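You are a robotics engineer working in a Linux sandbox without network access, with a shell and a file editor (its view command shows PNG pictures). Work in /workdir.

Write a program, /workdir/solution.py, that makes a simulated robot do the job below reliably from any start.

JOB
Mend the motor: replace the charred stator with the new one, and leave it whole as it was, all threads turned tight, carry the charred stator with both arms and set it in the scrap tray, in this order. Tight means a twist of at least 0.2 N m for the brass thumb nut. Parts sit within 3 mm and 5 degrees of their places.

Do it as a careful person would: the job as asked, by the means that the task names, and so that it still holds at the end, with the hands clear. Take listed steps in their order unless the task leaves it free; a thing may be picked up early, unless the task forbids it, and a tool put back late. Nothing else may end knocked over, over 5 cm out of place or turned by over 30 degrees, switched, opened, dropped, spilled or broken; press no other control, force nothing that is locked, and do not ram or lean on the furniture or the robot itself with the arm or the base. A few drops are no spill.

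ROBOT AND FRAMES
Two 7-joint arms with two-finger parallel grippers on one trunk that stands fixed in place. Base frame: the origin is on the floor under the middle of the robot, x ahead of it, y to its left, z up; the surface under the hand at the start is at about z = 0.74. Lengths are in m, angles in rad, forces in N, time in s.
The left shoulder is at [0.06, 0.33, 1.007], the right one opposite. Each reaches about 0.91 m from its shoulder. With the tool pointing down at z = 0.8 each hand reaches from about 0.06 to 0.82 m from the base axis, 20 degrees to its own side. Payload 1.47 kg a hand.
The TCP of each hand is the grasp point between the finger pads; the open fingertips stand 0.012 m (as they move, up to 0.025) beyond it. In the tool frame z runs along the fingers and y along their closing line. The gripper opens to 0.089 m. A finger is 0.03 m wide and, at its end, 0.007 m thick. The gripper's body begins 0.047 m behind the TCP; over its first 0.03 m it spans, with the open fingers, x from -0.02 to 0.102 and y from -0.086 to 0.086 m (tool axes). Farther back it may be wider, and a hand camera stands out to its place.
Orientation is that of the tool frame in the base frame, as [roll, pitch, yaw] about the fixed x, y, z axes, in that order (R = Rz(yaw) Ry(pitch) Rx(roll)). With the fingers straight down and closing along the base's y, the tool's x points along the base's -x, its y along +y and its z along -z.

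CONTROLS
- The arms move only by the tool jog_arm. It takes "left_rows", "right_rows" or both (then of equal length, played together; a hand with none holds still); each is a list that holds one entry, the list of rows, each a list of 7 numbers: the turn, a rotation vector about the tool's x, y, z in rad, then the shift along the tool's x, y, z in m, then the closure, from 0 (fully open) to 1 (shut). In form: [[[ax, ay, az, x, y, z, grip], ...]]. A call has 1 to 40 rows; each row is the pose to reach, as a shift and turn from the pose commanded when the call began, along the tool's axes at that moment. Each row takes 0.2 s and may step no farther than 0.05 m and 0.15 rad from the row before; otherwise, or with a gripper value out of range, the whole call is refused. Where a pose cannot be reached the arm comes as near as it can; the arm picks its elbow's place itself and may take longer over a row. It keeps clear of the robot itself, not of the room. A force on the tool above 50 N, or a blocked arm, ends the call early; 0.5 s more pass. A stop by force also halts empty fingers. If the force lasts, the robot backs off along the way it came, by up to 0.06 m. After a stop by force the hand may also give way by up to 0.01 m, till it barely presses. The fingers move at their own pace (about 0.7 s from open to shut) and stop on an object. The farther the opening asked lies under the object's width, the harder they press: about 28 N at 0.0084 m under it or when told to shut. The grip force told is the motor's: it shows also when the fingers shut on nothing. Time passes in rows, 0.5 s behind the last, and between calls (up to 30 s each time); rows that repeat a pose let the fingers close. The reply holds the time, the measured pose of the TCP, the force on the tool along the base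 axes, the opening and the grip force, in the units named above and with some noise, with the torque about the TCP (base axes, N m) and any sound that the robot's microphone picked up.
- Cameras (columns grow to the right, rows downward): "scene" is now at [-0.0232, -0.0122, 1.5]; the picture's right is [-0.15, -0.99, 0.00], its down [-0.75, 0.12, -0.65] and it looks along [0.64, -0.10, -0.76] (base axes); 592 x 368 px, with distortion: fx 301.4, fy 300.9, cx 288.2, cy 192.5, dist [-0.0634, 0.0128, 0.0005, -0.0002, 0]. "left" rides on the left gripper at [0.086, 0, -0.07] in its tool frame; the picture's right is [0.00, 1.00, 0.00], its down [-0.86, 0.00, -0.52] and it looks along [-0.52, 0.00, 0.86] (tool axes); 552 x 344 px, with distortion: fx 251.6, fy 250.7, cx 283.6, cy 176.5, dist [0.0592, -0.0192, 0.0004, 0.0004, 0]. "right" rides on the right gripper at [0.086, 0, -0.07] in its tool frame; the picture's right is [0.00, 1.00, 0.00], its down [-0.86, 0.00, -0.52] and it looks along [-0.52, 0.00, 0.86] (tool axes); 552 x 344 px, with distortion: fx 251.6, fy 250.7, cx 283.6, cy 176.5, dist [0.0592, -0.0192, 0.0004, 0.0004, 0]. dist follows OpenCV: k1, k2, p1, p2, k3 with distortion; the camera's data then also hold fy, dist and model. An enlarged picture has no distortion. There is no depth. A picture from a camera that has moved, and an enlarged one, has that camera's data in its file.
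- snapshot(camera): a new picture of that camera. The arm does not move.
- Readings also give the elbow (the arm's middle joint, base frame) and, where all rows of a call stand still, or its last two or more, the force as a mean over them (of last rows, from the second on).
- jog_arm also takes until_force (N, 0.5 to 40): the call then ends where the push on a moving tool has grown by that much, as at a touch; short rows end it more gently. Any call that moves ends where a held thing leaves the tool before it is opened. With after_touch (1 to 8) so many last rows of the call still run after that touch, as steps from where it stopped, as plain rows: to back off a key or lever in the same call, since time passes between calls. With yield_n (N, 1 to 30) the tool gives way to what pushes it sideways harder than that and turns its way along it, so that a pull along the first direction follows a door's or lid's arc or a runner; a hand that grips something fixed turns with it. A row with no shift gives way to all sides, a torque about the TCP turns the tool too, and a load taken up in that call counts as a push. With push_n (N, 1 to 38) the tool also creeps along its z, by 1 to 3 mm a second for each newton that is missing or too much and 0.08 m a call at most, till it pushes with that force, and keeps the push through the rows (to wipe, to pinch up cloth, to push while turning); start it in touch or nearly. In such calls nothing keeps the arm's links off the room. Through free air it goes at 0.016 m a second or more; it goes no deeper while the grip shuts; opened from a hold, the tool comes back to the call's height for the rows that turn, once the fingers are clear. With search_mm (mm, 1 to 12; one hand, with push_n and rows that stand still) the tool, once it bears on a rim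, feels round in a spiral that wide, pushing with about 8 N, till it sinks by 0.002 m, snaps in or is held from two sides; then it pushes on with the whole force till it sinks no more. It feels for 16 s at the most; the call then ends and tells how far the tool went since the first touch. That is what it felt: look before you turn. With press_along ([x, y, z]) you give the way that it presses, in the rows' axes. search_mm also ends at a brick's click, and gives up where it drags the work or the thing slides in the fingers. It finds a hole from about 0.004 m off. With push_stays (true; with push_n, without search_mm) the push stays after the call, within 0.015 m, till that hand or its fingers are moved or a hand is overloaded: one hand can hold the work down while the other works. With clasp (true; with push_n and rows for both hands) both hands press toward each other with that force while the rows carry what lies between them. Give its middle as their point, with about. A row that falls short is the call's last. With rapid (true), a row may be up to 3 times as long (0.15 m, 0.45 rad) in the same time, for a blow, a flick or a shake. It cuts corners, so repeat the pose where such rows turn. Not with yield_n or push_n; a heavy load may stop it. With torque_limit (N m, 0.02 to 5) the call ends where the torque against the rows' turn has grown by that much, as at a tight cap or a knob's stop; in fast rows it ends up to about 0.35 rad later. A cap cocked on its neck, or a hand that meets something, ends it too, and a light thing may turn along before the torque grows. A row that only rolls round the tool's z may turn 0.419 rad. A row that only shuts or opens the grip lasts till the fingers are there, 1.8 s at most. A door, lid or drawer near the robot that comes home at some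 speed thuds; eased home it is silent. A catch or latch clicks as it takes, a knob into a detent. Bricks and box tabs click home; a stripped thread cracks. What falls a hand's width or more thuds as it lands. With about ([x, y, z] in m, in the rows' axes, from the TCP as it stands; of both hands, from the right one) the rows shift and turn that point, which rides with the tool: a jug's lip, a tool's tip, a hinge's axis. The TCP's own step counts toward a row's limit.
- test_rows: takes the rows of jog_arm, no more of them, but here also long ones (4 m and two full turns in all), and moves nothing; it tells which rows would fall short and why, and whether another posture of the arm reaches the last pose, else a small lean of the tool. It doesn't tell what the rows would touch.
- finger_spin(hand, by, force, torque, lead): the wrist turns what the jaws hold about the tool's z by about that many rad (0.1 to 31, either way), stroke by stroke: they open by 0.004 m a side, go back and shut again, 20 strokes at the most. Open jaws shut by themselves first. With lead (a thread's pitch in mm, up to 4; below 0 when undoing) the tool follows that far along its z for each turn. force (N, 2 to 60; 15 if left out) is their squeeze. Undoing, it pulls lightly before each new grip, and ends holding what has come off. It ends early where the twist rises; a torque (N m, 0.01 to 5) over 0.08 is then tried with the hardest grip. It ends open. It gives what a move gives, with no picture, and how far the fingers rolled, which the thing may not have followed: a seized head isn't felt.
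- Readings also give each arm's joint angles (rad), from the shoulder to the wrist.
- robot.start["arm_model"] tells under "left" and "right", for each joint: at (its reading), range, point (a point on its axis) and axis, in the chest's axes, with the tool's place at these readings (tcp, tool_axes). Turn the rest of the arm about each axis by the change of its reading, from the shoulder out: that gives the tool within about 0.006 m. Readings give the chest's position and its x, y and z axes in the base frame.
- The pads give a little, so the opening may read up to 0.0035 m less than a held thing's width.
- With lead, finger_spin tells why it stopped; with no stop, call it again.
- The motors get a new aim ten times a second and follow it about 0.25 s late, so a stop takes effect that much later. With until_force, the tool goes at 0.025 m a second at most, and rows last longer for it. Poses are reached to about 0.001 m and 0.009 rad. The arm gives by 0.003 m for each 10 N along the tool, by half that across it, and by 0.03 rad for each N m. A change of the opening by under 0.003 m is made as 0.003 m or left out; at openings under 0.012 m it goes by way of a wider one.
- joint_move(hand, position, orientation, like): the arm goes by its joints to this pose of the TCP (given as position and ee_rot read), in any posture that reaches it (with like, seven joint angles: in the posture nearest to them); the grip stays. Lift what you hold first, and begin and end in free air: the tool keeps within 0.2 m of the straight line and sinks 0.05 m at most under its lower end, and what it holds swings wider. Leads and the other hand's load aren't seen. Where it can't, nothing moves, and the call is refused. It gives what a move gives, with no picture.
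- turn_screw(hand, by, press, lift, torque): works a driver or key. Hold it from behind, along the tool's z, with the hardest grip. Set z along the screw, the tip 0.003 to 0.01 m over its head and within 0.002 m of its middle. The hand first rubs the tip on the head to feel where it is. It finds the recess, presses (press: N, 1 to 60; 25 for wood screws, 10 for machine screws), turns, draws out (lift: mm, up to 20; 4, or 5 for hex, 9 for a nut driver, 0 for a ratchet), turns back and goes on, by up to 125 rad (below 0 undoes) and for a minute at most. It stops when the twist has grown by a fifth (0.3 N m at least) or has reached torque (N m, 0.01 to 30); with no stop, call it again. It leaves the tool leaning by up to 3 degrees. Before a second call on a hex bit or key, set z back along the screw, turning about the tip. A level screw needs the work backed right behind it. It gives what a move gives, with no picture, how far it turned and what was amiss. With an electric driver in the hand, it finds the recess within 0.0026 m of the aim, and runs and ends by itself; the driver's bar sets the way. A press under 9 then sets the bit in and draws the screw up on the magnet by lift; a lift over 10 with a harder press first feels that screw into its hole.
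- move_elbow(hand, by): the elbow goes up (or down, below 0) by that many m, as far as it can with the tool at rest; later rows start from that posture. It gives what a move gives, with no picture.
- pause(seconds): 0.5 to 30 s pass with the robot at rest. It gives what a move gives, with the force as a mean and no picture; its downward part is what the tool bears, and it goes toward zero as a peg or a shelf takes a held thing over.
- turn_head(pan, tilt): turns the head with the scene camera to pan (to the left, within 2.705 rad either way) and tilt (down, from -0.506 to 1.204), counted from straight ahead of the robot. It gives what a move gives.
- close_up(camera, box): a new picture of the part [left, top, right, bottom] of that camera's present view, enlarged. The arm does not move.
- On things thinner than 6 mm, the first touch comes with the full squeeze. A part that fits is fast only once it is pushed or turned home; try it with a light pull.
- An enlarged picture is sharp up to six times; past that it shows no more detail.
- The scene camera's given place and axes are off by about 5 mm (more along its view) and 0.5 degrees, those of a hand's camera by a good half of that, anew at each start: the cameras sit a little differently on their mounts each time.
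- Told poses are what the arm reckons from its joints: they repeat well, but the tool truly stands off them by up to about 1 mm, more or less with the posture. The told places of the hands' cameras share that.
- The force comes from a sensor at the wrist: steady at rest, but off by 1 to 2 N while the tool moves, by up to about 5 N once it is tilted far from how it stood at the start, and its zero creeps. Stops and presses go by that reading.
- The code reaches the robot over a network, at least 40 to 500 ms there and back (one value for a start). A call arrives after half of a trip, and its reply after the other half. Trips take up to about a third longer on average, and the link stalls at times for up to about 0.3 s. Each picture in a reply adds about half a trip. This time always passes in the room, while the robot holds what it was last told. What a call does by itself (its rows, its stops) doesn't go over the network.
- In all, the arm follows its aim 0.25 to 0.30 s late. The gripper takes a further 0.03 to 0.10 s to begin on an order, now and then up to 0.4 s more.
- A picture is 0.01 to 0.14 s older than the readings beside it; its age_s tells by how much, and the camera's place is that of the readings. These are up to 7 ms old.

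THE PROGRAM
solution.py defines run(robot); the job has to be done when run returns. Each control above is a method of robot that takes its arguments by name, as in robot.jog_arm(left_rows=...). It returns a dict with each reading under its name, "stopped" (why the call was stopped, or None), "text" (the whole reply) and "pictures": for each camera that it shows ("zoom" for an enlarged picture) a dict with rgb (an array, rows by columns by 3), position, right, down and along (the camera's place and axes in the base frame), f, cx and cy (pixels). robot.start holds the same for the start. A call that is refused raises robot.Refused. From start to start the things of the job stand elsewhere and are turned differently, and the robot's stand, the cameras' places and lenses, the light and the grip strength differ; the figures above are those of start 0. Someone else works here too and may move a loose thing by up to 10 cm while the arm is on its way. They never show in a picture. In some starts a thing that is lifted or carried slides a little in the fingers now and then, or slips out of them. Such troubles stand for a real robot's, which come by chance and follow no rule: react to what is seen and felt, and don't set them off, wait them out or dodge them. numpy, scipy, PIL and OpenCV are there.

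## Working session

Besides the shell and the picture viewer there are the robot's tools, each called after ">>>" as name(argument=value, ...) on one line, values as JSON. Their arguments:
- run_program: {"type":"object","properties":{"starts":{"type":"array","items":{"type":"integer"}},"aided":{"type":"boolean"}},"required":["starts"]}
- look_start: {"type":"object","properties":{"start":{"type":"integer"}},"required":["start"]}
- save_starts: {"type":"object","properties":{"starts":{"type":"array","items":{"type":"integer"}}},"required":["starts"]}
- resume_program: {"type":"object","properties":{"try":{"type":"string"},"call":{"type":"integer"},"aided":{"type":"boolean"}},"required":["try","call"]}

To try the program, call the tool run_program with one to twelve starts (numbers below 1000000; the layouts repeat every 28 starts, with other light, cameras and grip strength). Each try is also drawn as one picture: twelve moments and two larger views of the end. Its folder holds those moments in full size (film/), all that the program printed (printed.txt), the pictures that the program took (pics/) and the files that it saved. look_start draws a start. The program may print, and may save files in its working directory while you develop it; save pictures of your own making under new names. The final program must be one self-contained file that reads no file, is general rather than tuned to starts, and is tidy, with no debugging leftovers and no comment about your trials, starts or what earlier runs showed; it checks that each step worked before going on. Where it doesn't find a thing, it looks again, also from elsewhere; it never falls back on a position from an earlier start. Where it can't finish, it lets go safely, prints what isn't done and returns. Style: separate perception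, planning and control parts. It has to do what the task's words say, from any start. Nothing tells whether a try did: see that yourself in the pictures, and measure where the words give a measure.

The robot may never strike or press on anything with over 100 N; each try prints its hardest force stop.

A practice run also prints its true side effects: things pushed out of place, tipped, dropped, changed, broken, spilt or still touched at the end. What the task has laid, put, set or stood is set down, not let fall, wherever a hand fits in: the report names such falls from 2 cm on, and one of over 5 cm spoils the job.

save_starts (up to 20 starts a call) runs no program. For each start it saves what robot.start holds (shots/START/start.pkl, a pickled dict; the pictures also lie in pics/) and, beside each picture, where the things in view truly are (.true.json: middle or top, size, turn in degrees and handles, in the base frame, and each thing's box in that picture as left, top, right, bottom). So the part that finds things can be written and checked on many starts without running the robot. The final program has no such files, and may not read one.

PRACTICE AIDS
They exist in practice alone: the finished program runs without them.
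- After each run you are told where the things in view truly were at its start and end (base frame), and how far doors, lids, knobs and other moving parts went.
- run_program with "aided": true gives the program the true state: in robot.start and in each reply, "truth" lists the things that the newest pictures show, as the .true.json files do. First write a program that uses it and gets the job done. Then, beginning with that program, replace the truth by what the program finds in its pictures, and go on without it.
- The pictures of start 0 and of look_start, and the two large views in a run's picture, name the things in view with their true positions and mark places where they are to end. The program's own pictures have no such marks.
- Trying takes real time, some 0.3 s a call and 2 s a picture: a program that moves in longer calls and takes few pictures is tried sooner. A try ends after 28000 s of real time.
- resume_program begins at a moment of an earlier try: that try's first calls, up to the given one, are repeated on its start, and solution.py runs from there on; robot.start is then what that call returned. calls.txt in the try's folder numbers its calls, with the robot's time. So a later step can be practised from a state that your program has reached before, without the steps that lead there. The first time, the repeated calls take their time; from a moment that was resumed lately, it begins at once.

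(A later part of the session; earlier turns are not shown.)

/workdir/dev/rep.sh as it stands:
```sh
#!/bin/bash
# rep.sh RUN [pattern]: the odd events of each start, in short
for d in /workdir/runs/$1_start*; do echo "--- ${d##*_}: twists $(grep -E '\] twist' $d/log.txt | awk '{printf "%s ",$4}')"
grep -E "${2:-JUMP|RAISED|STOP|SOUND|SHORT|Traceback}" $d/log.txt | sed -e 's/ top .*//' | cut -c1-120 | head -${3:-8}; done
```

>>> run_program(starts=[13,33,4,6,8,16,18,19,20,21,22,23], aided=true)

```text
start 13: the program ran to its end; ended at 1841 s after 979 calls; force stops 0; side effects: none; picture: runs/036_start13/film.png
truly, at the start (base frame, m): new stator middle [0.618, -0.384, 0.814], turned -85.0 degrees; maroon top cover middle [0.655, -0.13, 0.811], turned -90.0 degrees; brass thumb nut middle [0.743, -0.13, 0.811], turned -90.0 degrees; brass thumb nut middle [0.611, -0.054, 0.811], turned -90.0 degrees; brass thumb nut middle [0.611, -0.206, 0.811], turned -90.0 degrees; charred stator middle [0.655, -0.13, 0.805], turned -90.0 degrees; scrap top [0.713, 0.22, 0.744], turned -80.0 degrees; round stator block middle [0.618, -0.384, 0.755], turned -85.0 degrees; maroon motor housing middle [0.655, -0.13, 0.775], turned -90.0 degrees; round stator block middle [0.615, -0.56, 0.755], turned -76.0 degrees
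truly, at the end (base frame, m): new stator middle [0.656, -0.131, 0.805], turned -91.0 degrees; maroon top cover middle [0.656, -0.13, 0.811], turned -90.0 degrees; brass thumb nut middle [0.542, -0.07, 0.751], turned 74.0 degrees; brass thumb nut middle [0.547, -0.047, 0.752], turned 30.0 degrees; brass thumb nut middle [0.58, -0.015, 0.754], turned -69.0 degrees; charred stator middle [0.5, 0.114, 0.8], turned -90.0 degrees; scrap top [0.713, 0.22, 0.744], turned -80.0 degrees; round stator block middle [0.583, -0.349, 0.755], turned -84.0 degrees
Trying again, as the fingers have not got hold of it.
Trying again, as stopped in row 5 (left hand): the held thing left the tool.
Trying again, as something is in the fingers' way.
Trying again, as something is in the fingers' way.
Trying again, as something is in the fingers' way.
Trying again, as something is in the fingers' way.
Trying again, as something is in the fingers' way.
Could not fit and tighten nut 1: the fingers have not got hold of it.
Not done: fit and tighten nut 1, fit and tighten nut 2, fit and tighten nut 3, set the charred stator in the tray, put things back.

start 33: the program ran to its end; ended at 1997 s after 1228 calls; force stops 0; side effects: none; picture: runs/036_start33/film.png
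truly, at the start (base frame, m): new stator middle [0.556, -0.325, 0.814], turned -100.0 degrees; maroon top cover middle [0.655, -0.08, 0.811], turned -90.0 degrees; brass thumb nut middle [0.743, -0.08, 0.811], turned -90.0 degrees; brass thumb nut middle [0.611, -0.004, 0.811], turned -90.0 degrees; brass thumb nut middle [0.611, -0.156, 0.811], turned -90.0 degrees; charred stator middle [0.655, -0.08, 0.805], turned -90.0 degrees; scrap top [0.739, 0.293, 0.744], turned -104.0 degrees; round stator block middle [0.556, -0.325, 0.755], turned -100.0 degrees; maroon motor housing middle [0.655, -0.08, 0.775], turned -90.0 degrees; scrap tray middle [0.739, 0.293, 0.757], turned -104.0 degrees
truly, at the end (base frame, m): new stator middle [0.654, -0.08, 0.805], turned -87.0 degrees; maroon top cover middle [0.654, -0.081, 0.811], turned -89.0 degrees; brass thumb nut middle [0.741, -0.079, 0.811], turned -50.0 degrees; brass thumb nut middle [0.609, -0.004, 0.811], turned -177.0 degrees; brass thumb nut middle [0.611, -0.156, 0.811], turned 122.0 degrees; charred stator middle [0.731, 0.278, 0.804], turned -113.0 degrees; scrap top [0.737, 0.296, 0.744], turned -105.0 degrees; round stator block middle [0.556, -0.325, 0.755], turned -100.0 degrees
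The motor is mended and the charred stator is in the scrap tray.

start 4: the program ran to its end; ended at 1879 s after 1140 calls; force stops 0; side effects: none; picture: runs/036_start4/film.png
truly, at the start (base frame, m): new stator middle [0.643, -0.343, 0.814], turned -117.0 degrees; maroon top cover middle [0.655, -0.08, 0.811], turned -90.0 degrees; brass thumb nut middle [0.743, -0.08, 0.811], turned -90.0 degrees; brass thumb nut middle [0.611, -0.004, 0.811], turned -90.0 degrees; brass thumb nut middle [0.611, -0.156, 0.811], turned -90.0 degrees; charred stator middle [0.655, -0.08, 0.805], turned -90.0 degrees; scrap top [0.706, 0.334, 0.744], turned -80.0 degrees; round stator block middle [0.643, -0.343, 0.755], turned -117.0 degrees; maroon motor housing middle [0.655, -0.08, 0.775], turned -90.0 degrees; scrap tray middle [0.706, 0.334, 0.757], turned -80.0 degrees
truly, at the end (base frame, m): new stator middle [0.653, -0.08, 0.805], turned -93.0 degrees; maroon top cover middle [0.653, -0.081, 0.811], turned -91.0 degrees; brass thumb nut middle [0.74, -0.082, 0.811], turned -33.0 degrees; brass thumb nut middle [0.61, -0.004, 0.811], turned 169.0 degrees; brass thumb nut middle [0.608, -0.155, 0.811], turned -142.0 degrees; charred stator middle [0.707, 0.311, 0.804], turned -115.0 degrees; scrap top [0.703, 0.333, 0.744], turned -80.0 degrees
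The motor is mended and the charred stator is in the scrap tray.

start 6: the program ran to its end; ended at 1538 s after 941 calls; force stops 0; side effects: none; picture: runs/036_start6/film.png
truly, at the start (base frame, m): new stator middle [0.514, -0.34, 0.814], turned -72.0 degrees; maroon top cover middle [0.605, -0.13, 0.811], turned -90.0 degrees; brass thumb nut middle [0.693, -0.13, 0.811], turned -90.0 degrees; brass thumb nut middle [0.561, -0.054, 0.811], turned -90.0 degrees; brass thumb nut middle [0.561, -0.206, 0.811], turned -90.0 degrees; charred stator middle [0.605, -0.13, 0.805], turned -90.0 degrees; scrap top [0.64, 0.237, 0.744], turned -71.0 degrees; scrap tray middle [0.64, 0.237, 0.757], turned -71.0 degrees; maroon motor housing middle [0.605, -0.13, 0.775], turned -90.0 degrees
truly, at the end (base frame, m): new stator middle [0.601, -0.13, 0.805], turned -88.0 degrees; maroon top cover middle [0.601, -0.13, 0.811], turned -90.0 degrees; brass thumb nut middle [0.688, -0.131, 0.811], turned 163.0 degrees; brass thumb nut middle [0.558, -0.054, 0.811], turned -174.0 degrees; brass thumb nut middle [0.556, -0.206, 0.811], turned -104.0 degrees; charred stator middle [0.644, 0.219, 0.804], turned -105.0 degrees; scrap top [0.64, 0.237, 0.744], turned -71.0 degrees; round stator block middle [0.514, -0.34, 0.755], turned -72.0 degrees
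Trying again, as stopped in row 7 (right hand): the held thing left the tool.
The motor is mended and the charred stator is in the scrap tray.

start 8: the program ran to its end; ended at 2201 s after 1113 calls; force stops 0; side effects: none; picture: runs/036_start8/film.png
truly, at the start (base frame, m): new stator middle [0.604, -0.247, 0.814], turned -104.0 degrees; maroon top cover middle [0.655, -0.03, 0.811], turned -90.0 degrees; brass thumb nut middle [0.743, -0.03, 0.811], turned -90.0 degrees; brass thumb nut middle [0.611, 0.046, 0.811], turned -90.0 degrees; brass thumb nut middle [0.611, -0.106, 0.811], turned -90.0 degrees; charred stator middle [0.655, -0.03, 0.805], turned -90.0 degrees; scrap top [0.68, 0.403, 0.744], turned -91.0 degrees; round stator block middle [0.604, -0.247, 0.755], turned -104.0 degrees; maroon motor housing middle [0.655, -0.03, 0.775], turned -90.0 degrees; scrap tray middle [0.68, 0.403, 0.757], turned -91.0 degrees
truly, at the end (base frame, m): new stator middle [0.651, -0.031, 0.805], turned -92.0 degrees; maroon top cover middle [0.651, -0.031, 0.811], turned -92.0 degrees; brass thumb nut middle [0.739, -0.034, 0.811], turned -45.0 degrees; brass thumb nut middle [0.61, 0.047, 0.811], turned 118.0 degrees; brass thumb nut middle [0.604, -0.105, 0.811], turned -84.0 degrees; charred stator middle [0.68, 0.378, 0.804], turned -118.0 degrees; scrap top [0.681, 0.398, 0.744], turned -91.0 degrees
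The motor is mended and the charred stator is in the scrap tray.

start 16: the program ran to its end; ended at 2061 s after 1077 calls; force stops 0; side effects: none; picture: runs/036_start16/film.png
truly, at the start (base frame, m): new stator middle [0.7, -0.293, 0.814], turned -77.0 degrees; maroon top cover middle [0.705, -0.08, 0.811], turned -90.0 degrees; brass thumb nut middle [0.793, -0.08, 0.811], turned -90.0 degrees; brass thumb nut middle [0.661, -0.004, 0.811], turned -90.0 degrees; brass thumb nut middle [0.661, -0.156, 0.811], turned -90.0 degrees; charred stator middle [0.705, -0.08, 0.805], turned -90.0 degrees; scrap top [0.672, 0.234, 0.744], turned -101.0 degrees; scrap tray middle [0.672, 0.234, 0.757], turned -101.0 degrees
truly, at the end (base frame, m): new stator middle [0.702, -0.082, 0.805], turned -92.0 degrees; maroon top cover middle [0.702, -0.082, 0.811], turned -94.0 degrees; brass thumb nut middle [0.789, -0.088, 0.811], turned 15.0 degrees; brass thumb nut middle [0.663, -0.003, 0.811], turned -116.0 degrees; brass thumb nut middle [0.653, -0.154, 0.811], turned -144.0 degrees; charred stator middle [0.668, 0.214, 0.804], turned -121.0 degrees; scrap top [0.672, 0.234, 0.744], turned -101.0 degrees
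The motor is mended and the charred stator is in the scrap tray.

start 18: the program ran to its end; ended at 2055 s after 1099 calls; force stops 0; side effects: none; picture: runs/036_start18/film.png
truly, at the start (base frame, m): new stator middle [0.648, -0.339, 0.814], turned -69.0 degrees; maroon top cover middle [0.705, -0.08, 0.811], turned -90.0 degrees; brass thumb nut middle [0.793, -0.08, 0.811], turned -90.0 degrees; brass thumb nut middle [0.661, -0.004, 0.811], turned -90.0 degrees; brass thumb nut middle [0.661, -0.156, 0.811], turned -90.0 degrees; charred stator middle [0.705, -0.08, 0.805], turned -90.0 degrees; scrap top [0.74, 0.314, 0.744], turned -68.0 degrees; round stator block middle [0.648, -0.339, 0.755], turned -69.0 degrees; maroon motor housing middle [0.705, -0.08, 0.775], turned -90.0 degrees; round stator block middle [0.67, -0.521, 0.755], turned -112.0 degrees; scrap tray middle [0.74, 0.314, 0.757], turned -68.0 degrees
truly, at the end (base frame, m): new stator middle [0.703, -0.082, 0.805], turned -90.0 degrees; maroon top cover middle [0.703, -0.081, 0.811], turned -92.0 degrees; brass thumb nut middle [0.79, -0.084, 0.811], turned 56.0 degrees; brass thumb nut middle [0.661, -0.004, 0.811], turned -4.0 degrees; brass thumb nut middle [0.657, -0.156, 0.811], turned -122.0 degrees; charred stator middle [0.743, 0.294, 0.804], turned -126.0 degrees; scrap top [0.737, 0.31, 0.744], turned -68.0 degrees; drying oven timer dial middle [0.572, 0.709, 1.066], turned to 0.0 degrees (shut 0.0, open 270.0)
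truly, parts that move: drying oven timer dial turns from 0 (shut) to 270 (open) degrees: 0 at the start, 0 to 0 on the way, 0 at the end
The motor is mended and the charred stator is in the scrap tray.

start 19: the program ran to its end; ended at 1813 s after 1090 calls; force stops 0; side effects: none; picture: runs/036_start19/film.png
truly, at the start (base frame, m): new stator middle [0.548, -0.316, 0.814], turned -107.0 degrees; maroon top cover middle [0.655, -0.08, 0.811], turned -90.0 degrees; brass thumb nut middle [0.743, -0.08, 0.811], turned -90.0 degrees; brass thumb nut middle [0.611, -0.004, 0.811], turned -90.0 degrees; brass thumb nut middle [0.611, -0.156, 0.811], turned -90.0 degrees; charred stator middle [0.655, -0.08, 0.805], turned -90.0 degrees; scrap top [0.623, 0.235, 0.744], turned -73.0 degrees; round stator block middle [0.548, -0.316, 0.755], turned -107.0 degrees; round stator block middle [0.638, -0.503, 0.755], turned -87.0 degrees; scrap tray middle [0.623, 0.235, 0.757], turned -73.0 degrees; maroon motor housing middle [0.655, -0.08, 0.775], turned -90.0 degrees; motor leaflet middle [0.872, -0.165, 0.873], turned -90.0 degrees
truly, at the end (base frame, m): new stator middle [0.652, -0.082, 0.805], turned -92.0 degrees; maroon top cover middle [0.652, -0.082, 0.811], turned -90.0 degrees; brass thumb nut middle [0.739, -0.082, 0.811], turned -82.0 degrees; brass thumb nut middle [0.609, -0.005, 0.811], turned -139.0 degrees; brass thumb nut middle [0.607, -0.157, 0.811], turned -112.0 degrees; charred stator middle [0.621, 0.235, 0.804], turned -101.0 degrees; scrap top [0.617, 0.255, 0.744], turned -74.0 degrees; round stator block middle [0.548, -0.316, 0.755], turned -107.0 degrees
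The motor is mended and the charred stator is in the scrap tray.

start 20: the program ran to its end; ended at 2019 s after 1188 calls; force stops 0; side effects: none; picture: runs/036_start20/film.png
truly, at the start (base frame, m): new stator middle [0.565, -0.254, 0.814], turned -117.0 degrees; maroon top cover middle [0.655, 0.02, 0.811], turned -90.0 degrees; brass thumb nut middle [0.742, 0.02, 0.811], turned -90.0 degrees; brass thumb nut middle [0.611, 0.096, 0.811], turned -90.0 degrees; brass thumb nut middle [0.611, -0.056, 0.811], turned -90.0 degrees; charred stator middle [0.655, 0.02, 0.805], turned -90.0 degrees; scrap top [0.731, 0.377, 0.744], turned -94.0 degrees; maroon motor housing middle [0.655, 0.02, 0.775], turned -90.0 degrees; scrap tray middle [0.731, 0.377, 0.757], turned -94.0 degrees
truly, at the end (base frame, m): new stator middle [0.655, 0.021, 0.805], turned -89.0 degrees; maroon top cover middle [0.655, 0.021, 0.811], turned -90.0 degrees; brass thumb nut middle [0.742, 0.021, 0.811], turned -56.0 degrees; brass thumb nut middle [0.611, 0.097, 0.811], turned 38.0 degrees; brass thumb nut middle [0.611, -0.055, 0.811], turned -130.0 degrees; charred stator middle [0.727, 0.349, 0.804], turned -115.0 degrees; scrap top [0.728, 0.369, 0.744], turned -94.0 degrees; round stator block middle [0.565, -0.254, 0.755], turned -117.0 degrees
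Trying again, as the fingers have not got hold of it.
The motor is mended and the charred stator is in the scrap tray.

start 21: the program ran to its end; ended at 1923 s after 1135 calls; force stops 0; side effects: none; picture: runs/036_start21/film.png
truly, at the start (base frame, m): new stator middle [0.675, -0.286, 0.814], turned -81.0 degrees; maroon top cover middle [0.705, -0.08, 0.811], turned -90.0 degrees; brass thumb nut middle [0.793, -0.08, 0.811], turned -90.0 degrees; brass thumb nut middle [0.661, -0.004, 0.811], turned -90.0 degrees; brass thumb nut middle [0.661, -0.156, 0.811], turned -90.0 degrees; charred stator middle [0.705, -0.08, 0.805], turned -90.0 degrees; scrap top [0.718, 0.22, 0.744], turned -105.0 degrees; scrap tray middle [0.718, 0.22, 0.757], turned -105.0 degrees; round stator block middle [0.675, -0.286, 0.755], turned -81.0 degrees
truly, at the end (base frame, m): new stator middle [0.702, -0.081, 0.805], turned -98.0 degrees; maroon top cover middle [0.701, -0.081, 0.811], turned -95.0 degrees; brass thumb nut middle [0.789, -0.09, 0.811], turned -96.0 degrees; brass thumb nut middle [0.665, -0.002, 0.811], turned -135.0 degrees; brass thumb nut middle [0.651, -0.152, 0.811], turned 24.0 degrees; charred stator middle [0.713, 0.201, 0.804], turned -115.0 degrees; scrap top [0.718, 0.22, 0.744], turned -105.0 degrees
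Not done as it should be: the new stator may not be turned as the charred one was.

start 22: the program ran to its end; ended at 1992 s after 1197 calls; force stops 0; side effects: none; picture: runs/036_start22/film.png
truly, at the start (base frame, m): new stator middle [0.606, -0.263, 0.814], turned -75.0 degrees; maroon top cover middle [0.655, -0.03, 0.811], turned -90.0 degrees; brass thumb nut middle [0.743, -0.03, 0.811], turned -90.0 degrees; brass thumb nut middle [0.611, 0.046, 0.811], turned -90.0 degrees; brass thumb nut middle [0.611, -0.106, 0.811], turned -90.0 degrees; charred stator middle [0.655, -0.03, 0.805], turned -90.0 degrees; scrap top [0.641, 0.324, 0.744], turned -116.0 degrees; round stator block middle [0.606, -0.263, 0.755], turned -75.0 degrees; maroon motor housing middle [0.655, -0.03, 0.775], turned -90.0 degrees; scrap tray middle [0.641, 0.324, 0.757], turned -116.0 degrees
truly, at the end (base frame, m): new stator middle [0.653, -0.031, 0.805], turned -93.0 degrees; maroon top cover middle [0.653, -0.031, 0.811], turned -93.0 degrees; brass thumb nut middle [0.74, -0.036, 0.811], turned -48.0 degrees; brass thumb nut middle [0.613, 0.047, 0.811], turned 37.0 degrees; brass thumb nut middle [0.605, -0.104, 0.811], turned -139.0 degrees; charred stator middle [0.632, 0.305, 0.804], turned -116.0 degrees; scrap top [0.641, 0.324, 0.744], turned -116.0 degrees; round stator block middle [0.606, -0.263, 0.755], turned -75.0 degrees
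The motor is mended and the charred stator is in the scrap tray.

start 23: the program ran to its end; ended at 2278 s after 1134 calls; force stops 0; side effects: none; picture: runs/036_start23/film.png
truly, at the start (base frame, m): new stator middle [0.604, -0.349, 0.814], turned -79.0 degrees; maroon top cover middle [0.705, -0.08, 0.811], turned -90.0 degrees; brass thumb nut middle [0.793, -0.08, 0.811], turned -90.0 degrees; brass thumb nut middle [0.661, -0.004, 0.811], turned -90.0 degrees; brass thumb nut middle [0.661, -0.156, 0.811], turned -90.0 degrees; charred stator middle [0.705, -0.08, 0.805], turned -90.0 degrees; scrap top [0.754, 0.295, 0.744], turned -95.0 degrees; round stator block middle [0.604, -0.349, 0.755], turned -79.0 degrees; maroon motor housing middle [0.705, -0.08, 0.775], turned -90.0 degrees
truly, at the end (base frame, m): new stator middle [0.704, -0.081, 0.805], turned -89.0 degrees; maroon top cover middle [0.704, -0.081, 0.811], turned -90.0 degrees; brass thumb nut middle [0.792, -0.081, 0.811], turned -8.0 degrees; brass thumb nut middle [0.661, -0.005, 0.811], turned 156.0 degrees; brass thumb nut middle [0.66, -0.156, 0.811], turned -142.0 degrees; charred stator middle [0.751, 0.276, 0.804], turned -126.0 degrees; scrap top [0.751, 0.296, 0.744], turned -95.0 degrees; round stator block middle [0.598, -0.34, 0.755], turned -78.0 degrees; drying oven timer dial middle [0.572, 0.709, 1.066], turned to 0.0 degrees (shut 0.0, open 270.0)
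truly, parts that move: drying oven timer dial turns from 0 (shut) to 270 (open) degrees: 0 at the start, 0 to 0 on the way, 0 at the end
The motor is mended and the charred stator is in the scrap tray.
```

```bash
cd /workdir; dev/rep.sh 036 | cut -c1-150; grep -H FACE runs/036_start*/log.txt | sed -e 's/runs.036_start//; s/.log.txt:\[[^]]*\] FACE//' | awk '{a[$1]=a[$1]" | "$2" "$3" "$4" "$5} END{for(k in a) print k,a[k]}'
```

```text
--- start13: twists 
[161 t346] JUMP brass thumb nut 611 -206 811 -> 545 -210 785 tilt 0
[215 t461] JUMP brass thumb nut 611 -54 811 -> 544 -50 785 tilt 0
[265 t574] JUMP brass thumb nut 544 -50 785 -> 580 -15 785 tilt 0
[292 t631] JUMP  cover 655 -130 811 -> 713 219 817 tilt 0
[317 t683] JUMP
[363 t767] JUMP charred stator 656 -131 879 -> 499 116 877 tilt 2
[417 t858] JUMP new stator 618 -384 814 -> 581 -347 814 tilt 0
[417 t858] JUMP round stator blo 618 -384 755 -> 583 -349 755 tilt 0
--- start16: twists 0.248 0.284 0.321 
[155 t338] JUMP brass thumb nut 661 -156 811 -> 595 -160 785 tilt 0
[210 t453] JUMP brass thumb nut 595 -160 785 -> 570 -99 786 tilt 0
[264 t572] JUMP brass thumb nut 595 -160 785 -> 576 -205 785 tilt 0
[294 t630] JUMP  cover 705 -79 811 -> 672 234 816 tilt 0
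[318 t681] JUMP
[364 t765] JUMP charred stator 705 -80 878 -> 545 40 877 tilt 0
[416 t853] JUMP new stator 700 -293 814 -> 665 -274 814 tilt 0
[416 t853] JUMP round stator blo 700 -293 755 -> 669 -275 755 tilt 0
--- start18: twists 0.292 0.255 0.269 
[170 t363] JUMP brass thumb nut 661 -156 811 -> 593 -159 786 tilt 3
[224 t474] JUMP brass thumb nut 661 -156 811 -> 633 -172 860 tilt 0
[225 t482] JUMP brass thumb nut 593 -159 786 -> 630 -195 785 tilt 0
[277 t592] JUMP brass thumb nut 593 -159 786 -> 569 -99 785 tilt 0
[307 t649] JUMP  cover 705 -80 811 -> 664 283 817 tilt 0
[331 t697] JUMP
[375 t775] JUMP charred stator 705 -80 878 -> 539 61 878 tilt 0
[425 t858] JUMP new stator 647 -339 814 -> 631 -305 814 tilt 0
--- start19: twists 0.279 0.335 0.336 
[178 t334] JUMP brass thumb nut 611 -156 811 -> 545 -159 785 tilt 0
[233 t436] JUMP brass thumb nut 545 -159 785 -> 544 -205 785 tilt 0
[286 t547] JUMP brass thumb nut 545 -159 785 -> 519 -100 785 tilt 0
[315 t599] JUMP  cover 655 -80 811 -> 618 254 817 tilt 0
[341 t647] JUMP
[386 t718] JUMP charred stator 653 -81 878 -> 494 30 879 tilt 1
[443 t808] JUMP new stator 547 -317 879 -> 652 -82 877 tilt 1
[670 t1110] JUMP brass thumb nut 742 -81 833 -> 740 -83 844 tilt 0
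--- start20: twists 0.248 0.282 0.319 
[81 t125] JUMP scrap tray 641 384 757 -> 638 324 757 tilt 0
[191 t350] JUMP brass thumb nut 611 -56 811 -> 545 -60 786 tilt 1
[246 t452] JUMP brass thumb nut 545 -60 786 -> 582 -95 787 tilt 1
[301 t567] JUMP brass thumb nut 582 -95 787 -> 543 -119 785 tilt 0
[330 t619] JUMP  cover 655 20 811 -> 637 324 817 tilt 0
[354 t660] JUMP
[404 t747] JUMP charred stator 655 21 879 -> 492 125 879 tilt 0
[464 t842] JUMP new stator 564 -253 878 -> 654 20 877 tilt 1
--- start21: twists 0.316 0.399 0.326 
[157 t306] JUMP brass thumb nut 661 -156 811 -> 606 -176 786 tilt 0
[207 t404] JUMP brass thumb nut 606 -176 786 -> 581 -134 786 tilt 0
[259 t508] JUMP brass thumb nut 606 -176 786 -> 602 -369 825 tilt 0
[260 t516] JUMP brass thumb nut 602 -369 825 -> 601 -375 786 tilt 0
[288 t565] JUMP  cover 705 -80 811 -> 718 220 816 tilt 0
[313 t611] JUMP
[359 t688] JUMP charred stator 705 -80 878 -> 555 45 878 tilt 1
[434 t812] JUMP new stator 662 -277 879 -> 705 -80 879 tilt 1
--- start22: twists 0.217 0.229 0.22 0.236 0.225 0.23 0.271 0.268 
[159 t306] JUMP brass thumb nut 611 -106 811 -> 546 -110 785 tilt 0
[216 t418] JUMP brass thumb nut 611 46 811 -> 544 36 819 tilt 0
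[217 t426] JUMP brass thumb nut 544 36 819 -> 536 34 786 tilt 0
[270 t533] JUMP brass thumb nut 546 -110 785 -> 566 -155 786 tilt 0
[299 t585] JUMP  cover 655 -30 811 -> 640 322 817 tilt 0
[325 t632] JUMP
[374 t723] JUMP charred stator 655 -30 879 -> 496 156 879 tilt 1
[435 t819] JUMP new stator 605 -263 878 -> 653 -30 878 tilt 1
--- start23: twists 0.264 0.233 0.253 0.249 
[176 t398] JUMP brass thumb nut 661 -156 811 -> 594 -161 785 tilt 0
[229 t517] JUMP brass thumb nut 661 -4 811 -> 591 -6 785 tilt 0
[278 t634] JUMP brass thumb nut 594 -161 785 -> 615 -206 786 tilt 0
[308 t696] JUMP  cover 705 -80 811 -> 665 302 816 tilt 0
[335 t752] JUMP
[379 t839] JUMP charred stator 706 -81 877 -> 545 100 877 tilt 0
[454 t984] JUMP new stator 597 -339 878 -> 706 -80 877 tilt 1
[644 t1313] JUMP brass thumb nut 794 -79 833 -> 794 -79 843 tilt 0
--- start33: twists 0.206 0.215 0.22 0.234 0.225 0.223 0.268 0.242 
[178 t328] JUMP brass thumb nut 611 -156 811 -> 545 -160 785 tilt 1
[229 t426] JUMP brass thumb nut 611 -4 811 -> 545 0 785 tilt 1
[284 t528] JUMP brass thumb nut 545 0 785 -> 581 35 786 tilt 1
[314 t580] JUMP  cover 655 -80 811 -> 653 315 815 tilt 0
[337 t622] JUMP
[383 t692] JUMP charred stator 655 -80 879 -> 500 135 878 tilt 0
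[439 t782] JUMP new stator 557 -325 878 -> 655 -79 877 tilt 1
[652 t1079] JUMP brass thumb nut 742 -79 833 -> 742 -80 843 tilt 0
--- start4: twists 0.385 0.369 0.362 
[172 t323] JUMP brass thumb nut 611 -156 811 -> 545 -161 787 tilt 0
[227 t424] JUMP brass thumb nut 611 -4 811 -> 545 -1 786 tilt 0
[280 t524] JUMP brass thumb nut 545 -161 787 -> 564 -205 786 tilt 0
[310 t574] JUMP  cover 655 -80 823 -> 639 322 818 tilt 0
[337 t620] JUMP
[383 t690] JUMP charred stator 655 -80 878 -> 500 104 879 tilt 0
[438 t764] JUMP new stator 642 -343 814 -> 632 -310 814 tilt 0
[438 t764] JUMP round stator blo 643 -343 755 -> 633 -312 755 tilt 0
--- start6: twists 0.282 0.284 0.257 
[102 t172] JUMP brass thumb nut 561 -54 811 -> 495 -49 786 tilt 0
[154 t275] JUMP brass thumb nut 495 -49 786 -> 530 -14 785 tilt 0
[208 t387] JUMP brass thumb nut 561 -206 823 -> 554 -144 821 tilt 1
[208 t387] STOP stopped in row 7 (right hand): the held thing left the tool; the commanded pose is now the measured one
[208 t389] carry RAISED Slip('stopped in row 7 (right hand): the held thing left the tool')
[246 t448] JUMP brass thumb nut 530 -14 785 -> 531 32 784 tilt 1
[272 t500] JUMP  cover 605 -130 811 -> 640 238 817 tilt 0
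[295 t543] JUMP
--- start8: twists 0.283 0.337 0.353 
[64 t114] JUMP scrap tray 680 403 757 -> 678 283 758 tilt 0
[171 t380] JUMP brass thumb nut 611 -106 811 -> 545 -110 785 tilt 3
[227 t503] JUMP brass thumb nut 545 -110 785 -> 519 -49 810 tilt 0
[228 t512] JUMP brass thumb nut 519 -49 810 -> 519 -49 785 tilt 0
[285 t637] JUMP brass thumb nut 545 -110 785 -> 529 -160 786 tilt 0
[315 t697] JUMP  cover 655 -30 811 -> 678 283 817 tilt 0
[342 t752] JUMP
[394 t864] JUMP charred stator 651 -30 876 -> 499 97 876 tilt 0
4  | 55 0.89 0.30 [-145.0] | -3 0.94 0.27 [-87.0] | 3 0.94 0.29 [-93.0] | -3 0.92 0.29 [-87.0] | 2 0.91 0.30 [-92.0]
6  | -11 0.92 0.32 [-78.0] | -2 0.92 0.31 [-87.0]
8  | 23 0.92 0.28 [-115.0] | -6 0.94 0.29 [-85.0] | 3 0.94 0.28 [-94.0] | 0 0.94 0.28 [-92.0]
13  | 12 0.91 0.31 [-102.0] | -3 0.91 0.29 [-87.0] | 1 0.91 0.31 [-91.0]
16  | 7 0.92 0.31 [-97.0] | -2 0.94 0.28 [-87.0]
18  | 6 0.93 0.29 [-96.0] | -2 0.93 0.33 [-88.0]
19  | 31 0.93 0.29 [-121.0] | -5 0.93 0.33 [-86.0] | 2 0.93 0.30 [-92.0]
20  | 33 0.90 0.30 [-123.0] | -1 0.92 0.28 [-89.0]
21  | 7 0.93 0.29 [-98.0] | -3 0.93 0.28 [-88.0] | 3 0.94 0.29 [-94.0] | -3 0.93 0.31 [-87.0] | 3 0.93 0.29 [-93.0] | -3 0.93 0.29 [-88.0] | 3 0.94 0.29 [-93.0]
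22  | 0 0.92 0.31 [-91.0]
23  | 7 0.94 0.28 [-96.0] | -1 0.94 0.29 [-88.0]
33  | 34 0.93 0.28 [-124.0] | -4 0.94 0.30 [-85.0] | -2 0.94 0.30 [-87.0]
```

```bash
cd /workdir && awk '/===== fit and tighten nut 1/{f=1} f' runs/036_start13/log.txt | cut -c1-175 | head -110
```

```text
[636 t1216] ===== fit and tighten nut 1
[639 t1223] move_elbow r 1.5 -0.1 -1.4 2.0 -0.2 1.2 0.1 at 530 -330 1000 dt 1.2
[640 t1223] joint_move r 0.1 -0.0 -0.1 2.0 0.0 1.2 -0.0 at 530 -330 1000 dt 3.9
[644 t1233] stereo r STUD 744.0 -129.8 810.6 off 0.7 0.4 -0.4 ~maroon to d 88.0 0.2 z0.811 yaw -90.0 tilt 0 | stu0.77 stu0.67
[648 t1240] stereo r NUT 546.0 -209.8 767.3 off 0.2 -0.0 -0.7 ~brass thu d 1.0 0.2 z0.754 yaw -18.0 tilt 0 | nut0.89 upt0.45 nut0.87 upt0.44
[648 t1240] find_part 0 foot 546.0 -209.8 740.0 axis 0.00 0.00 1.00 ~brass thu d 1.0 0.2 z0.754 yaw -18.0 tilt 0
[649 t1240] JUMP brass thumb nut 545 -210 754 -> 517 -152 755 tilt 7
[650 t1243] JUMP brass thumb nut 517 -152 755 -> 506 -109 751 tilt 70
[656 t1254] take RAISED Slip('the fingers have not got hold of it') top 546.0 -209.8 768.0 h 0.24 F 0.0 -0.0 -0.0 r: e 0.4 -0.7 0.4 F -0.5 0.3 0.3 w 0.0 g 22
[662 t1264] stereo r SHAFT_END 500.9 114.2 859.7 off 0.9 1.0 -0.3 ~charred s d 0.9 0.2 z0.8 yaw -90.0 tilt 0 | sha0.92 sha0.93
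[664 t1268] stereo r NUT None  | nut0.07 upt0.02
[668 t1274] stereo r NUT None  | nut0.73 nut0.35 upt0.35
[670 t1278] stereo r UPTURNED_NUT None  | upt0.56 upt0.21 nut0.33
[672 t1281] find_part 0 foot 507.0 -110.3 740.0 axis 0.03 -1.00 0.00 ~brass thu d 1.0 -1.3 z0.751 yaw -45.0 tilt 70
[676 t1286] stereo r NUT 544.9 -50.1 767.2 off -0.1 -0.0 -0.8 ~brass thu d 0.9 -0.1 z0.754 yaw -52.0 tilt 0 | nut0.88 upt0.43 nut0.89 upt0.45
[676 t1286] find_part 1 foot 544.9 -50.1 740.0 axis 0.00 0.00 1.00 ~brass thu d 0.9 -0.1 z0.754 yaw -52.0 tilt 0
[680 t1291] stereo r NUT 581.3 -14.6 767.7 off 0.1 -0.1 -0.3 ~brass thu d 1.3 0.4 z0.754 yaw -69.0 tilt 0 | nut0.86 upt0.44 nut0.88 upt0.45
[680 t1291] find_part 2 foot 581.3 -14.6 740.0 axis 0.00 0.00 1.00 ~brass thu d 1.3 0.4 z0.754 yaw -69.0 tilt 0
[680 t1291] ===== fit and tighten nut 1
[684 t1298] stereo r STUD 744.2 -129.8 811.1 off 0.9 0.4 0.1 ~maroon to d 88.2 0.2 z0.811 yaw -90.0 tilt 0 | stu0.75 stu0.70
[686 t1301] stereo r NUT None  | nut0.30 upt0.22
[690 t1307] stereo r NUT None  | nut0.98 nut0.08 upt0.04
[692 t1311] find_part 0 foot 507.4 -110.3 740.0 axis 0.03 -1.00 0.00 ~brass thu d 1.4 -1.3 z0.751 yaw -45.0 tilt 70
[692 t1311] PICK 0 left lean 0.70->0.70 ahead 7.5 h -1.54 merit 0.8
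[703 t1336] take top 507.4 -110.3 740.0 h -1.54 F 0.1 0.0 -0.0 l: e -0.0 -0.1 0.4 F 1.0 -0.1 0.2 w 24.8 g 28 tare 0.9 -0.1 0.2 lean 0.70 J 0.6 0.6 0.1 1.9 1.3 0.5 -2.0
[704 t1336] JUMP brass thumb nut 544 -50 754 -> 540 -81 751 tilt 71
[704 t1336] STOP stopped in row 5 (left hand): the held thing left the tool; the commanded pose is now the measured one
[704 t1339] carry RAISED Slip('stopped in row 5 (left hand): the held thing left the tool') top 509.6 -85.7 769.0 h -1.11 F 0.1 0.1 -0.2 l: e 0.0 0.0 0.0 F 1.0 0.0 0.0 w 0.0 g
[710 t1349] stereo l SHAFT_END 499.9 113.2 860.3 off -1.1 -1.1 0.3 ~charred s d -0.1 -0.8 z0.8 yaw -90.0 tilt 0 | upt0.56 sha0.81 sha0.87
[714 t1355] stereo l NUT 543.6 -50.9 768.9 off -1.3 -0.8 0.9 ~brass thu d -0.4 -0.9 z0.754 yaw -52.0 tilt 0 | nut0.89 upt0.45 nut0.86 upt0.44
[714 t1355] find_part 1 foot 543.6 -50.9 740.0 axis 0.00 0.00 1.00 ~brass thu d -0.4 -0.9 z0.754 yaw -52.0 tilt 0
[718 t1359] stereo l NUT 579.9 -15.5 768.3 off -1.4 -0.9 0.3 ~brass thu d -0.1 -0.5 z0.754 yaw -69.0 tilt 0 | nut0.86 upt0.45 nut0.86 upt0.45
[718 t1359] find_part 2 foot 579.9 -15.5 740.0 axis 0.00 0.00 1.00 ~brass thu d -0.1 -0.5 z0.754 yaw -69.0 tilt 0
[720 t1363] stereo l NUT None  | nut0.22 upt0.12
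[724 t1369] stereo l NUT None  | nut0.98 nut0.08 upt0.06
[726 t1373] find_part 0 foot 539.5 -82.0 740.0 axis 0.76 -0.65 0.00 ~brass thu d -0.5 -1.0 z0.751 yaw 96.0 tilt 70
[726 t1373] ===== fit and tighten nut 1
[732 t1388] stereo r STUD 744.1 -129.7 810.8 off 0.8 0.5 -0.2 ~maroon to d 88.1 0.3 z0.811 yaw -90.0 tilt 0 | upt0.60 stu0.77 stu0.69
[734 t1392] stereo r NUT None  | nut0.30 upt0.26
[738 t1397] stereo r NUT None  | nut0.99 nut0.05 upt0.04
[740 t1401] find_part 0 foot 540.8 -81.2 740.0 axis 0.76 -0.65 0.00 ~brass thu d 0.8 -0.2 z0.751 yaw 96.0 tilt 70
[740 t1401] PICK 0 right lean 0.70->0.70 ahead 7.5 h -0.70 merit -10.8
[745 t1412] take RAISED Slip("something is in the fingers' way") top 540.8 -81.2 740.0 h -0.70 F -0.6 0.6 1.3 r: e 0.7 0.2 0.1 F -0.6 0.6 1.3 w 42.0 g 0
[751 t1423] stereo r SHAFT_END 501.0 114.4 860.3 off 1.2 1.2 0.3 ~charred s d 1.0 0.4 z0.8 yaw -90.0 tilt 0 | upt0.69 sha0.90 sha0.93
[755 t1429] stereo r NUT 546.5 -50.4 766.8 off 3.0 0.5 -1.2 ~brass thu d 0.5 0.6 z0.754 yaw -53.0 tilt 0 | nut0.88 upt0.45 nut0.90 upt0.45
[755 t1429] find_part 1 foot 546.5 -50.4 740.0 axis 0.00 0.00 1.00 ~brass thu d 0.5 0.6 z0.754 yaw -53.0 tilt 0
[759 t1434] stereo r NUT 581.2 -14.5 767.4 off 1.3 1.0 -0.6 ~brass thu d 1.2 0.5 z0.754 yaw -69.0 tilt 0 | nut0.87 upt0.44 nut0.89 upt0.45
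[759 t1434] find_part 2 foot 581.2 -14.5 740.0 axis 0.00 0.00 1.00 ~brass thu d 1.2 0.5 z0.754 yaw -69.0 tilt 0
[761 t1437] stereo r NUT None  | nut0.30 upt0.28
[765 t1443] stereo r NUT None  | nut0.98 nut0.06 upt0.04
[767 t1447] find_part 0 foot 541.2 -81.2 740.0 axis 0.76 -0.65 0.00 ~brass thu d 1.2 -0.2 z0.751 yaw 96.0 tilt 70
[767 t1447] ===== fit and tighten nut 1
[771 t1454] stereo r STUD 744.3 -129.8 810.4 off 1.0 0.4 -0.6 ~maroon to d 88.3 0.2 z0.811 yaw -90.0 tilt 0 | upt0.67 stu0.80 stu0.69
[773 t1458] stereo r NUT None  | nut0.30 upt0.27
[777 t1463] stereo r NUT None  | nut0.99 nut0.28 upt0.18
[779 t1467] find_part 0 foot 541.1 -81.2 740.0 axis 0.76 -0.65 0.00 ~brass thu d 1.1 -0.2 z0.751 yaw 96.0 tilt 70
[779 t1467] PICK 0 left lean 0.70->0.70 ahead 0.5 h -1.00 merit -11.7
[785 t1484] take RAISED Slip("something is in the fingers' way") top 541.1 -81.2 740.0 h -1.00 F 1.0 -0.4 1.3 l: e 0.3 -0.6 0.3 F 1.0 -0.4 1.3 w 41.6 g 0
[791 t1494] stereo l SHAFT_END 499.9 113.1 859.8 off -1.1 -1.3 -0.2 ~charred s d -0.1 -0.9 z0.8 yaw -90.0 tilt 0 | upt0.67 sha0.80 sha0.86
[793 t1497] stereo l NUT None  | nut0.32 upt0.20
[797 t1503] stereo l NUT None  | nut0.98 nut0.13 upt0.10
[799 t1508] find_part 1 foot 546.1 -50.8 740.0 axis -0.29 0.96 0.00 ~brass thu d -0.9 0.2 z0.751 yaw -31.0 tilt 70
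[803 t1513] stereo l NUT 580.0 -15.4 767.9 off -1.2 -0.9 -0.1 ~brass thu d -0.0 -0.4 z0.754 yaw -69.0 tilt 0 | upt0.55 nut0.87 upt0.44 nut0.88 upt0.44
[803 t1513] find_part 2 foot 580.0 -15.4 740.0 axis 0.00 0.00 1.00 ~brass thu d -0.0 -0.4 z0.754 yaw -69.0 tilt 0
[805 t1516] stereo l NUT None  | nut0.33 upt0.21
[809 t1521] stereo l NUT None  | nut0.97 nut0.38 upt0.25
[811 t1525] find_part 0 foot 539.5 -82.0 740.0 axis 0.76 -0.65 0.00 ~brass thu d -0.5 -1.0 z0.751 yaw 96.0 tilt 70
[811 t1525] ===== fit and tighten nut 1
[817 t1539] stereo r STUD 744.2 -129.6 811.5 off 0.9 0.6 0.5 ~maroon to d 88.2 0.4 z0.811 yaw -90.0 tilt 0 | upt0.58 stu0.75 stu0.66
[819 t1543] stereo r NUT None  | nut0.33 upt0.25
[823 t1548] stereo r NUT None  | nut0.98 nut0.28 upt0.18
[825 t1553] find_part 0 foot 540.7 -81.2 740.0 axis 0.76 -0.65 0.00 ~brass thu d 0.7 -0.2 z0.751 yaw 96.0 tilt 70
[825 t1553] PICK 0 left lean 0.70->0.70 ahead 0.5 h 0.87 merit -13.4
[832 t1573] take RAISED Slip("something is in the fingers' way") top 540.7 -81.2 740.0 h 0.87 F 0.2 0.1 -0.7 l: e -0.6 0.1 -0.3 F 0.2 0.1 -0.7 w 41.6 g 0
[838 t1583] stereo l SHAFT_END 500.0 113.2 859.7 off 0.1 0.1 -0.3 ~charred s d -0.0 -0.8 z0.8 yaw -90.0 tilt 0 | upt0.62 sha0.82 sha0.87
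[840 t1587] stereo l NUT None  | nut0.31 upt0.21
[844 t1592] stereo l NUT None  | nut0.98 nut0.11 upt0.07
[846 t1597] find_part 1 foot 545.7 -51.2 740.0 axis -0.29 0.96 0.00 ~brass thu d -1.3 -0.2 z0.751 yaw -31.0 tilt 70
[850 t1602] stereo l NUT 580.0 -15.4 768.1 off -0.0 -0.0 0.1 ~brass thu d -0.0 -0.4 z0.754 yaw -69.0 tilt 0 | upt0.55 nut0.87 upt0.45 nut0.88 upt0.44
[850 t1602] find_part 2 foot 580.0 -15.4 740.0 axis 0.00 0.00 1.00 ~brass thu d -0.0 -0.4 z0.754 yaw -69.0 tilt 0
[852 t1605] stereo l NUT None  | nut0.33 upt0.23
[856 t1611] stereo l NUT None  | nut0.98 nut0.10 upt0.06
[858 t1613] stereo l UPTURNED_NUT None  | upt0.59 upt0.06 nut0.09
[860 t1618] find_part 0 foot 539.5 -82.0 740.0 axis 0.76 -0.65 0.00 ~brass thu d -0.5 -1.0 z0.751 yaw 96.0 tilt 70
[860 t1618] ===== fit and tighten nut 1
[866 t1632] stereo r STUD 744.1 -129.8 811.1 off 0.8 0.4 0.1 ~maroon to d 88.1 0.2 z0.811 yaw -90.0 tilt 0 | stu0.79 stu0.68
[868 t1636] stereo r NUT None  | nut0.29 upt0.25
[872 t1642] stereo r NUT None  | nut0.98 nut0.05 upt0.04
[874 t1646] find_part 0 foot 540.7 -81.1 740.0 axis 0.76 -0.65 0.00 ~brass thu d 0.7 -0.1 z0.751 yaw 96.0 tilt 70
[874 t1646] PICK 0 right lean 0.00->0.00 ahead 0.0 h 2.74 merit -14.9
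[879 t1660] take RAISED Slip("something is in the fingers' way") top 540.7 -81.1 740.0 h 2.74 F -0.6 -0.1 2.1 r: e 1.2 -0.1 -0.1 F -0.6 -0.1 2.1 w 42.0 g 0
[885 t1672] stereo r SHAFT_END 501.0 114.4 859.8 off 1.0 1.1 -0.2 ~charred s d 1.0 0.4 z0.8 yaw -90.0 tilt 0 | upt0.61 sha0.91 sha0.95
[887 t1675] stereo r NUT None  | nut0.27 upt0.20
[891 t1681] stereo r NUT None  | nut0.98 nut0.14 upt0.07
[893 t1684] stereo r UPTURNED_NUT None  | upt0.62 upt0.23 nut0.39
[895 t1688] find_part 1 foot 547.8 -50.4 740.0 axis -0.29 0.96 0.00 ~brass thu d 0.8 0.6 z0.751 yaw -30.0 tilt 70
[899 t1693] stereo r NUT 581.4 -14.6 767.7 off 1.4 0.8 -0.3 ~brass thu d 1.4 0.4 z0.754 yaw -69.0 tilt 0 | nut0.88 upt0.44 nut0.89 upt0.45
[899 t1693] find_part 2 foot 581.4 -14.6 740.0 axis 0.00 0.00 1.00 ~brass thu d 1.4 0.4 z0.754 yaw -69.0 tilt 0
[901 t1696] stereo r NUT None  | nut0.29 upt0.24
[905 t1702] stereo r NUT None  | nut0.98 nut0.32 upt0.17
[907 t1706] find_part 0 foot 540.7 -81.1 740.0 axis 0.76 -0.65 0.00 ~brass thu d 0.7 -0.1 z0.751 yaw 96.0 tilt 70
[907 t1706] ===== fit and tighten nut 1
[911 t1713] stereo r STUD 744.0 -129.8 811.5 off 0.7 0.4 0.5 ~maroon to d 88.0 0.2 z0.811 yaw -90.0 tilt 0 | upt0.61 stu0.77 stu0.69
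[913 t1717] stereo r NUT None  | nut0.31 upt0.24
[917 t1722] stereo r NUT None  | nut0.98 nut0.06 upt0.04
[919 t1727] find_part 0 foot 540.7 -81.1 740.0 axis 0.76 -0.65 0.00 ~brass thu d 0.7 -0.1 z0.751 yaw 96.0 tilt 70
[919 t1727] PICK 0 right lean 0.00->0.00 ahead 7.0 h 2.44 merit -14.7
[924 t1740] take RAISED Slip("something is in the fingers' way") top 540.7 -81.1 740.0 h 2.44 F -0.9 -0.1 2.0 r: e 0.0 -0.6 -0.1 F -0.9 -0.1 2.0 w 41.6 g 0
[930 t1751] stereo r SHAFT_END 501.2 114.0 859.5 off 0.2 -0.3 -0.5 ~charred s d 1.2 0.0 z0.8 yaw -90.0 tilt 0 | upt0.60 sha0.91 sha0.93
[932 t1755] stereo r NUT None  | nut0.28 upt0.21
```

```bash
cd /workdir && for s in 6 8 16 21 19; do echo "--- $s"; awk '/=====/{step=$4" "$5" "$6" "$7" "$8} /stereo . (SHAFT_END|HOUSING) [0-9]/{ if(!x0){x0=$6;y0=$7}; if(($6-x0)^2+($7-y0)^2<200 && step!=last){printf "%s: %.1f %.1f | ",substr(step,1,16),$6-x0,$7-y0; last=step}} END{print ""}' runs/036_start$s/log.txt; awk '/=====/{step=$NF} /stereo . STUD [0-9]/{printf "nut%s off %s %s yaw %s | ",step,$10,$11,$(NF-6)} END{print ""}' runs/036_start$s/log.txt; done; ls runs/036_start13/pics | awk -F_ '$1>735 && $1<742'
```

```text
--- 6
find the things : 0.0 0.0 | take off the cov: -0.6 0.0 | take off the bea: -2.0 -0.7 | take out the cha: -1.9 -0.8 | fit the new stat: -4.4 -0.6 | turn it as the o: -4.9 -0.3 | fit the bearing : -4.7 -0.5 | fit the cover  : -3.4 0.2 | 
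nut1 off -1.7 -0.1 yaw yaw | nut2 off -1.3 -2.5 yaw yaw | nut3 off -2.5 -0.3 yaw yaw | 
--- 8
find the things : 0.0 0.0 | take off the cov: -3.2 -0.5 | take off the bea: -3.8 -1.3 | take out the cha: -3.6 -1.6 | fit the new stat: -5.7 -1.8 | turn it as the o: -5.7 -1.5 | fit the bearing : -5.8 -1.9 | fit the cover  : -5.3 -1.0 | 
nut1 off -0.8 -0.6 yaw yaw | nut2 off 0.8 0.1 yaw yaw | nut3 off -0.1 -0.3 yaw yaw | 
--- 16
find the things : 0.0 0.0 | take off the cov: 1.2 -0.4 | take off the bea: 1.1 -0.6 | take out the cha: 1.2 -0.4 | fit the new stat: 1.2 -0.3 | turn it as the o: 1.5 -0.7 | fit the bearing : 1.1 -1.1 | fit the cover  : 1.2 -0.8 | 
nut1 off -0.6 0.6 yaw yaw | nut2 off -0.7 -1.4 yaw yaw | nut3 off -6.4 0.8 yaw yaw | 
--- 21
find the things : 0.0 0.0 | take off the cov: -2.3 -2.5 | take off the bea: -2.6 -2.9 | take out the cha: -2.5 -2.7 | fit the new stat: -2.9 -2.7 | turn it as the o: -2.8 -2.7 | fit the bearing : -2.6 -2.8 | fit the cover  : -2.8 -2.7 | 
nut1 off -0.5 0.6 yaw yaw | nut2 off 1.0 0.3 yaw yaw | nut3 off -4.9 1.7 yaw yaw | 
--- 19
find the things : 0.0 0.0 | take off the cov: 2.6 -0.5 | take off the bea: 3.5 -1.6 | take out the cha: 3.3 -1.3 | fit the new stat: 2.2 -1.6 | turn it as the o: 1.7 -1.8 | fit the bearing : 2.2 -2.3 | fit the cover  : 1.6 -1.2 | 
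nut1 off 0.0 -0.2 yaw yaw | nut2 off 1.8 -0.5 yaw yaw | nut3 off 0.6 -0.5 yaw yaw | 
736_zoom.json
736_zoom.png
738_zoom.json
738_zoom.png
740_zoom.json
740_zoom.png
```

```bash
cd /workdir && awk '/===== fit and tighten nut 1/{f=1} /===== fit and tighten nut 2/{f=0} f' runs/036_start21/log.txt | grep -E 'stroke|twist' | awk '{print $3,$5,$6,$7,"h",$9,"F",$11,$12,$13,"e",$16,$17,"M",$NF}' | awk 'NR%2==1' | head -24
```

```text
stroke 792.4 -81.0 829.9 h -0.52 F 0.0 0.3 3.0 e -0.3 -0.5 M 0.08
stroke 792.3 -81.1 830.8 h -0.57 F -1.0 1.7 1.0 e 0.0 -0.3 M 0.02
stroke 792.5 -81.0 830.2 h -0.57 F -0.6 0.7 0.6 e -0.5 -0.2 M 0.07
stroke 792.1 -81.1 829.6 h -0.57 F -0.8 0.3 0.9 e 0.2 -0.7 M 0.00
stroke 792.2 -81.1 829.1 h -0.57 F -0.7 1.4 0.6 e -0.7 -0.2 M 0.01
stroke 792.2 -81.2 828.5 h -0.57 F 1.1 0.3 1.1 e -0.8 -0.1 M 0.03
stroke 792.1 -81.1 827.9 h -0.57 F -0.1 0.6 0.5 e 0.1 -0.5 M 0.02
stroke 792.0 -81.1 827.4 h -0.57 F 0.2 0.6 0.7 e 0.0 -0.7 M 0.04
stroke 792.0 -81.2 826.8 h -0.57 F -1.0 0.2 1.1 e 0.5 -0.8 M 0.01
stroke 792.0 -81.3 826.2 h -0.57 F -0.7 1.1 0.6 e -0.3 -0.2 M 0.00
stroke 792.3 -81.3 825.6 h -0.57 F -1.3 1.0 0.8 e -0.4 -0.6 M -0.01
stroke 792.3 -81.5 825.1 h -0.57 F -1.0 -2.5 1.2 e -0.4 -2.8 M 0.22
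stroke 792.5 -82.6 825.0 h -0.52 F 1.2 -5.6 0.3 e 2.1 -6.8 M 0.32
twist top 793.0 -83.8 h h F F 3.1 -3.6 e e 0.9 M 28
```

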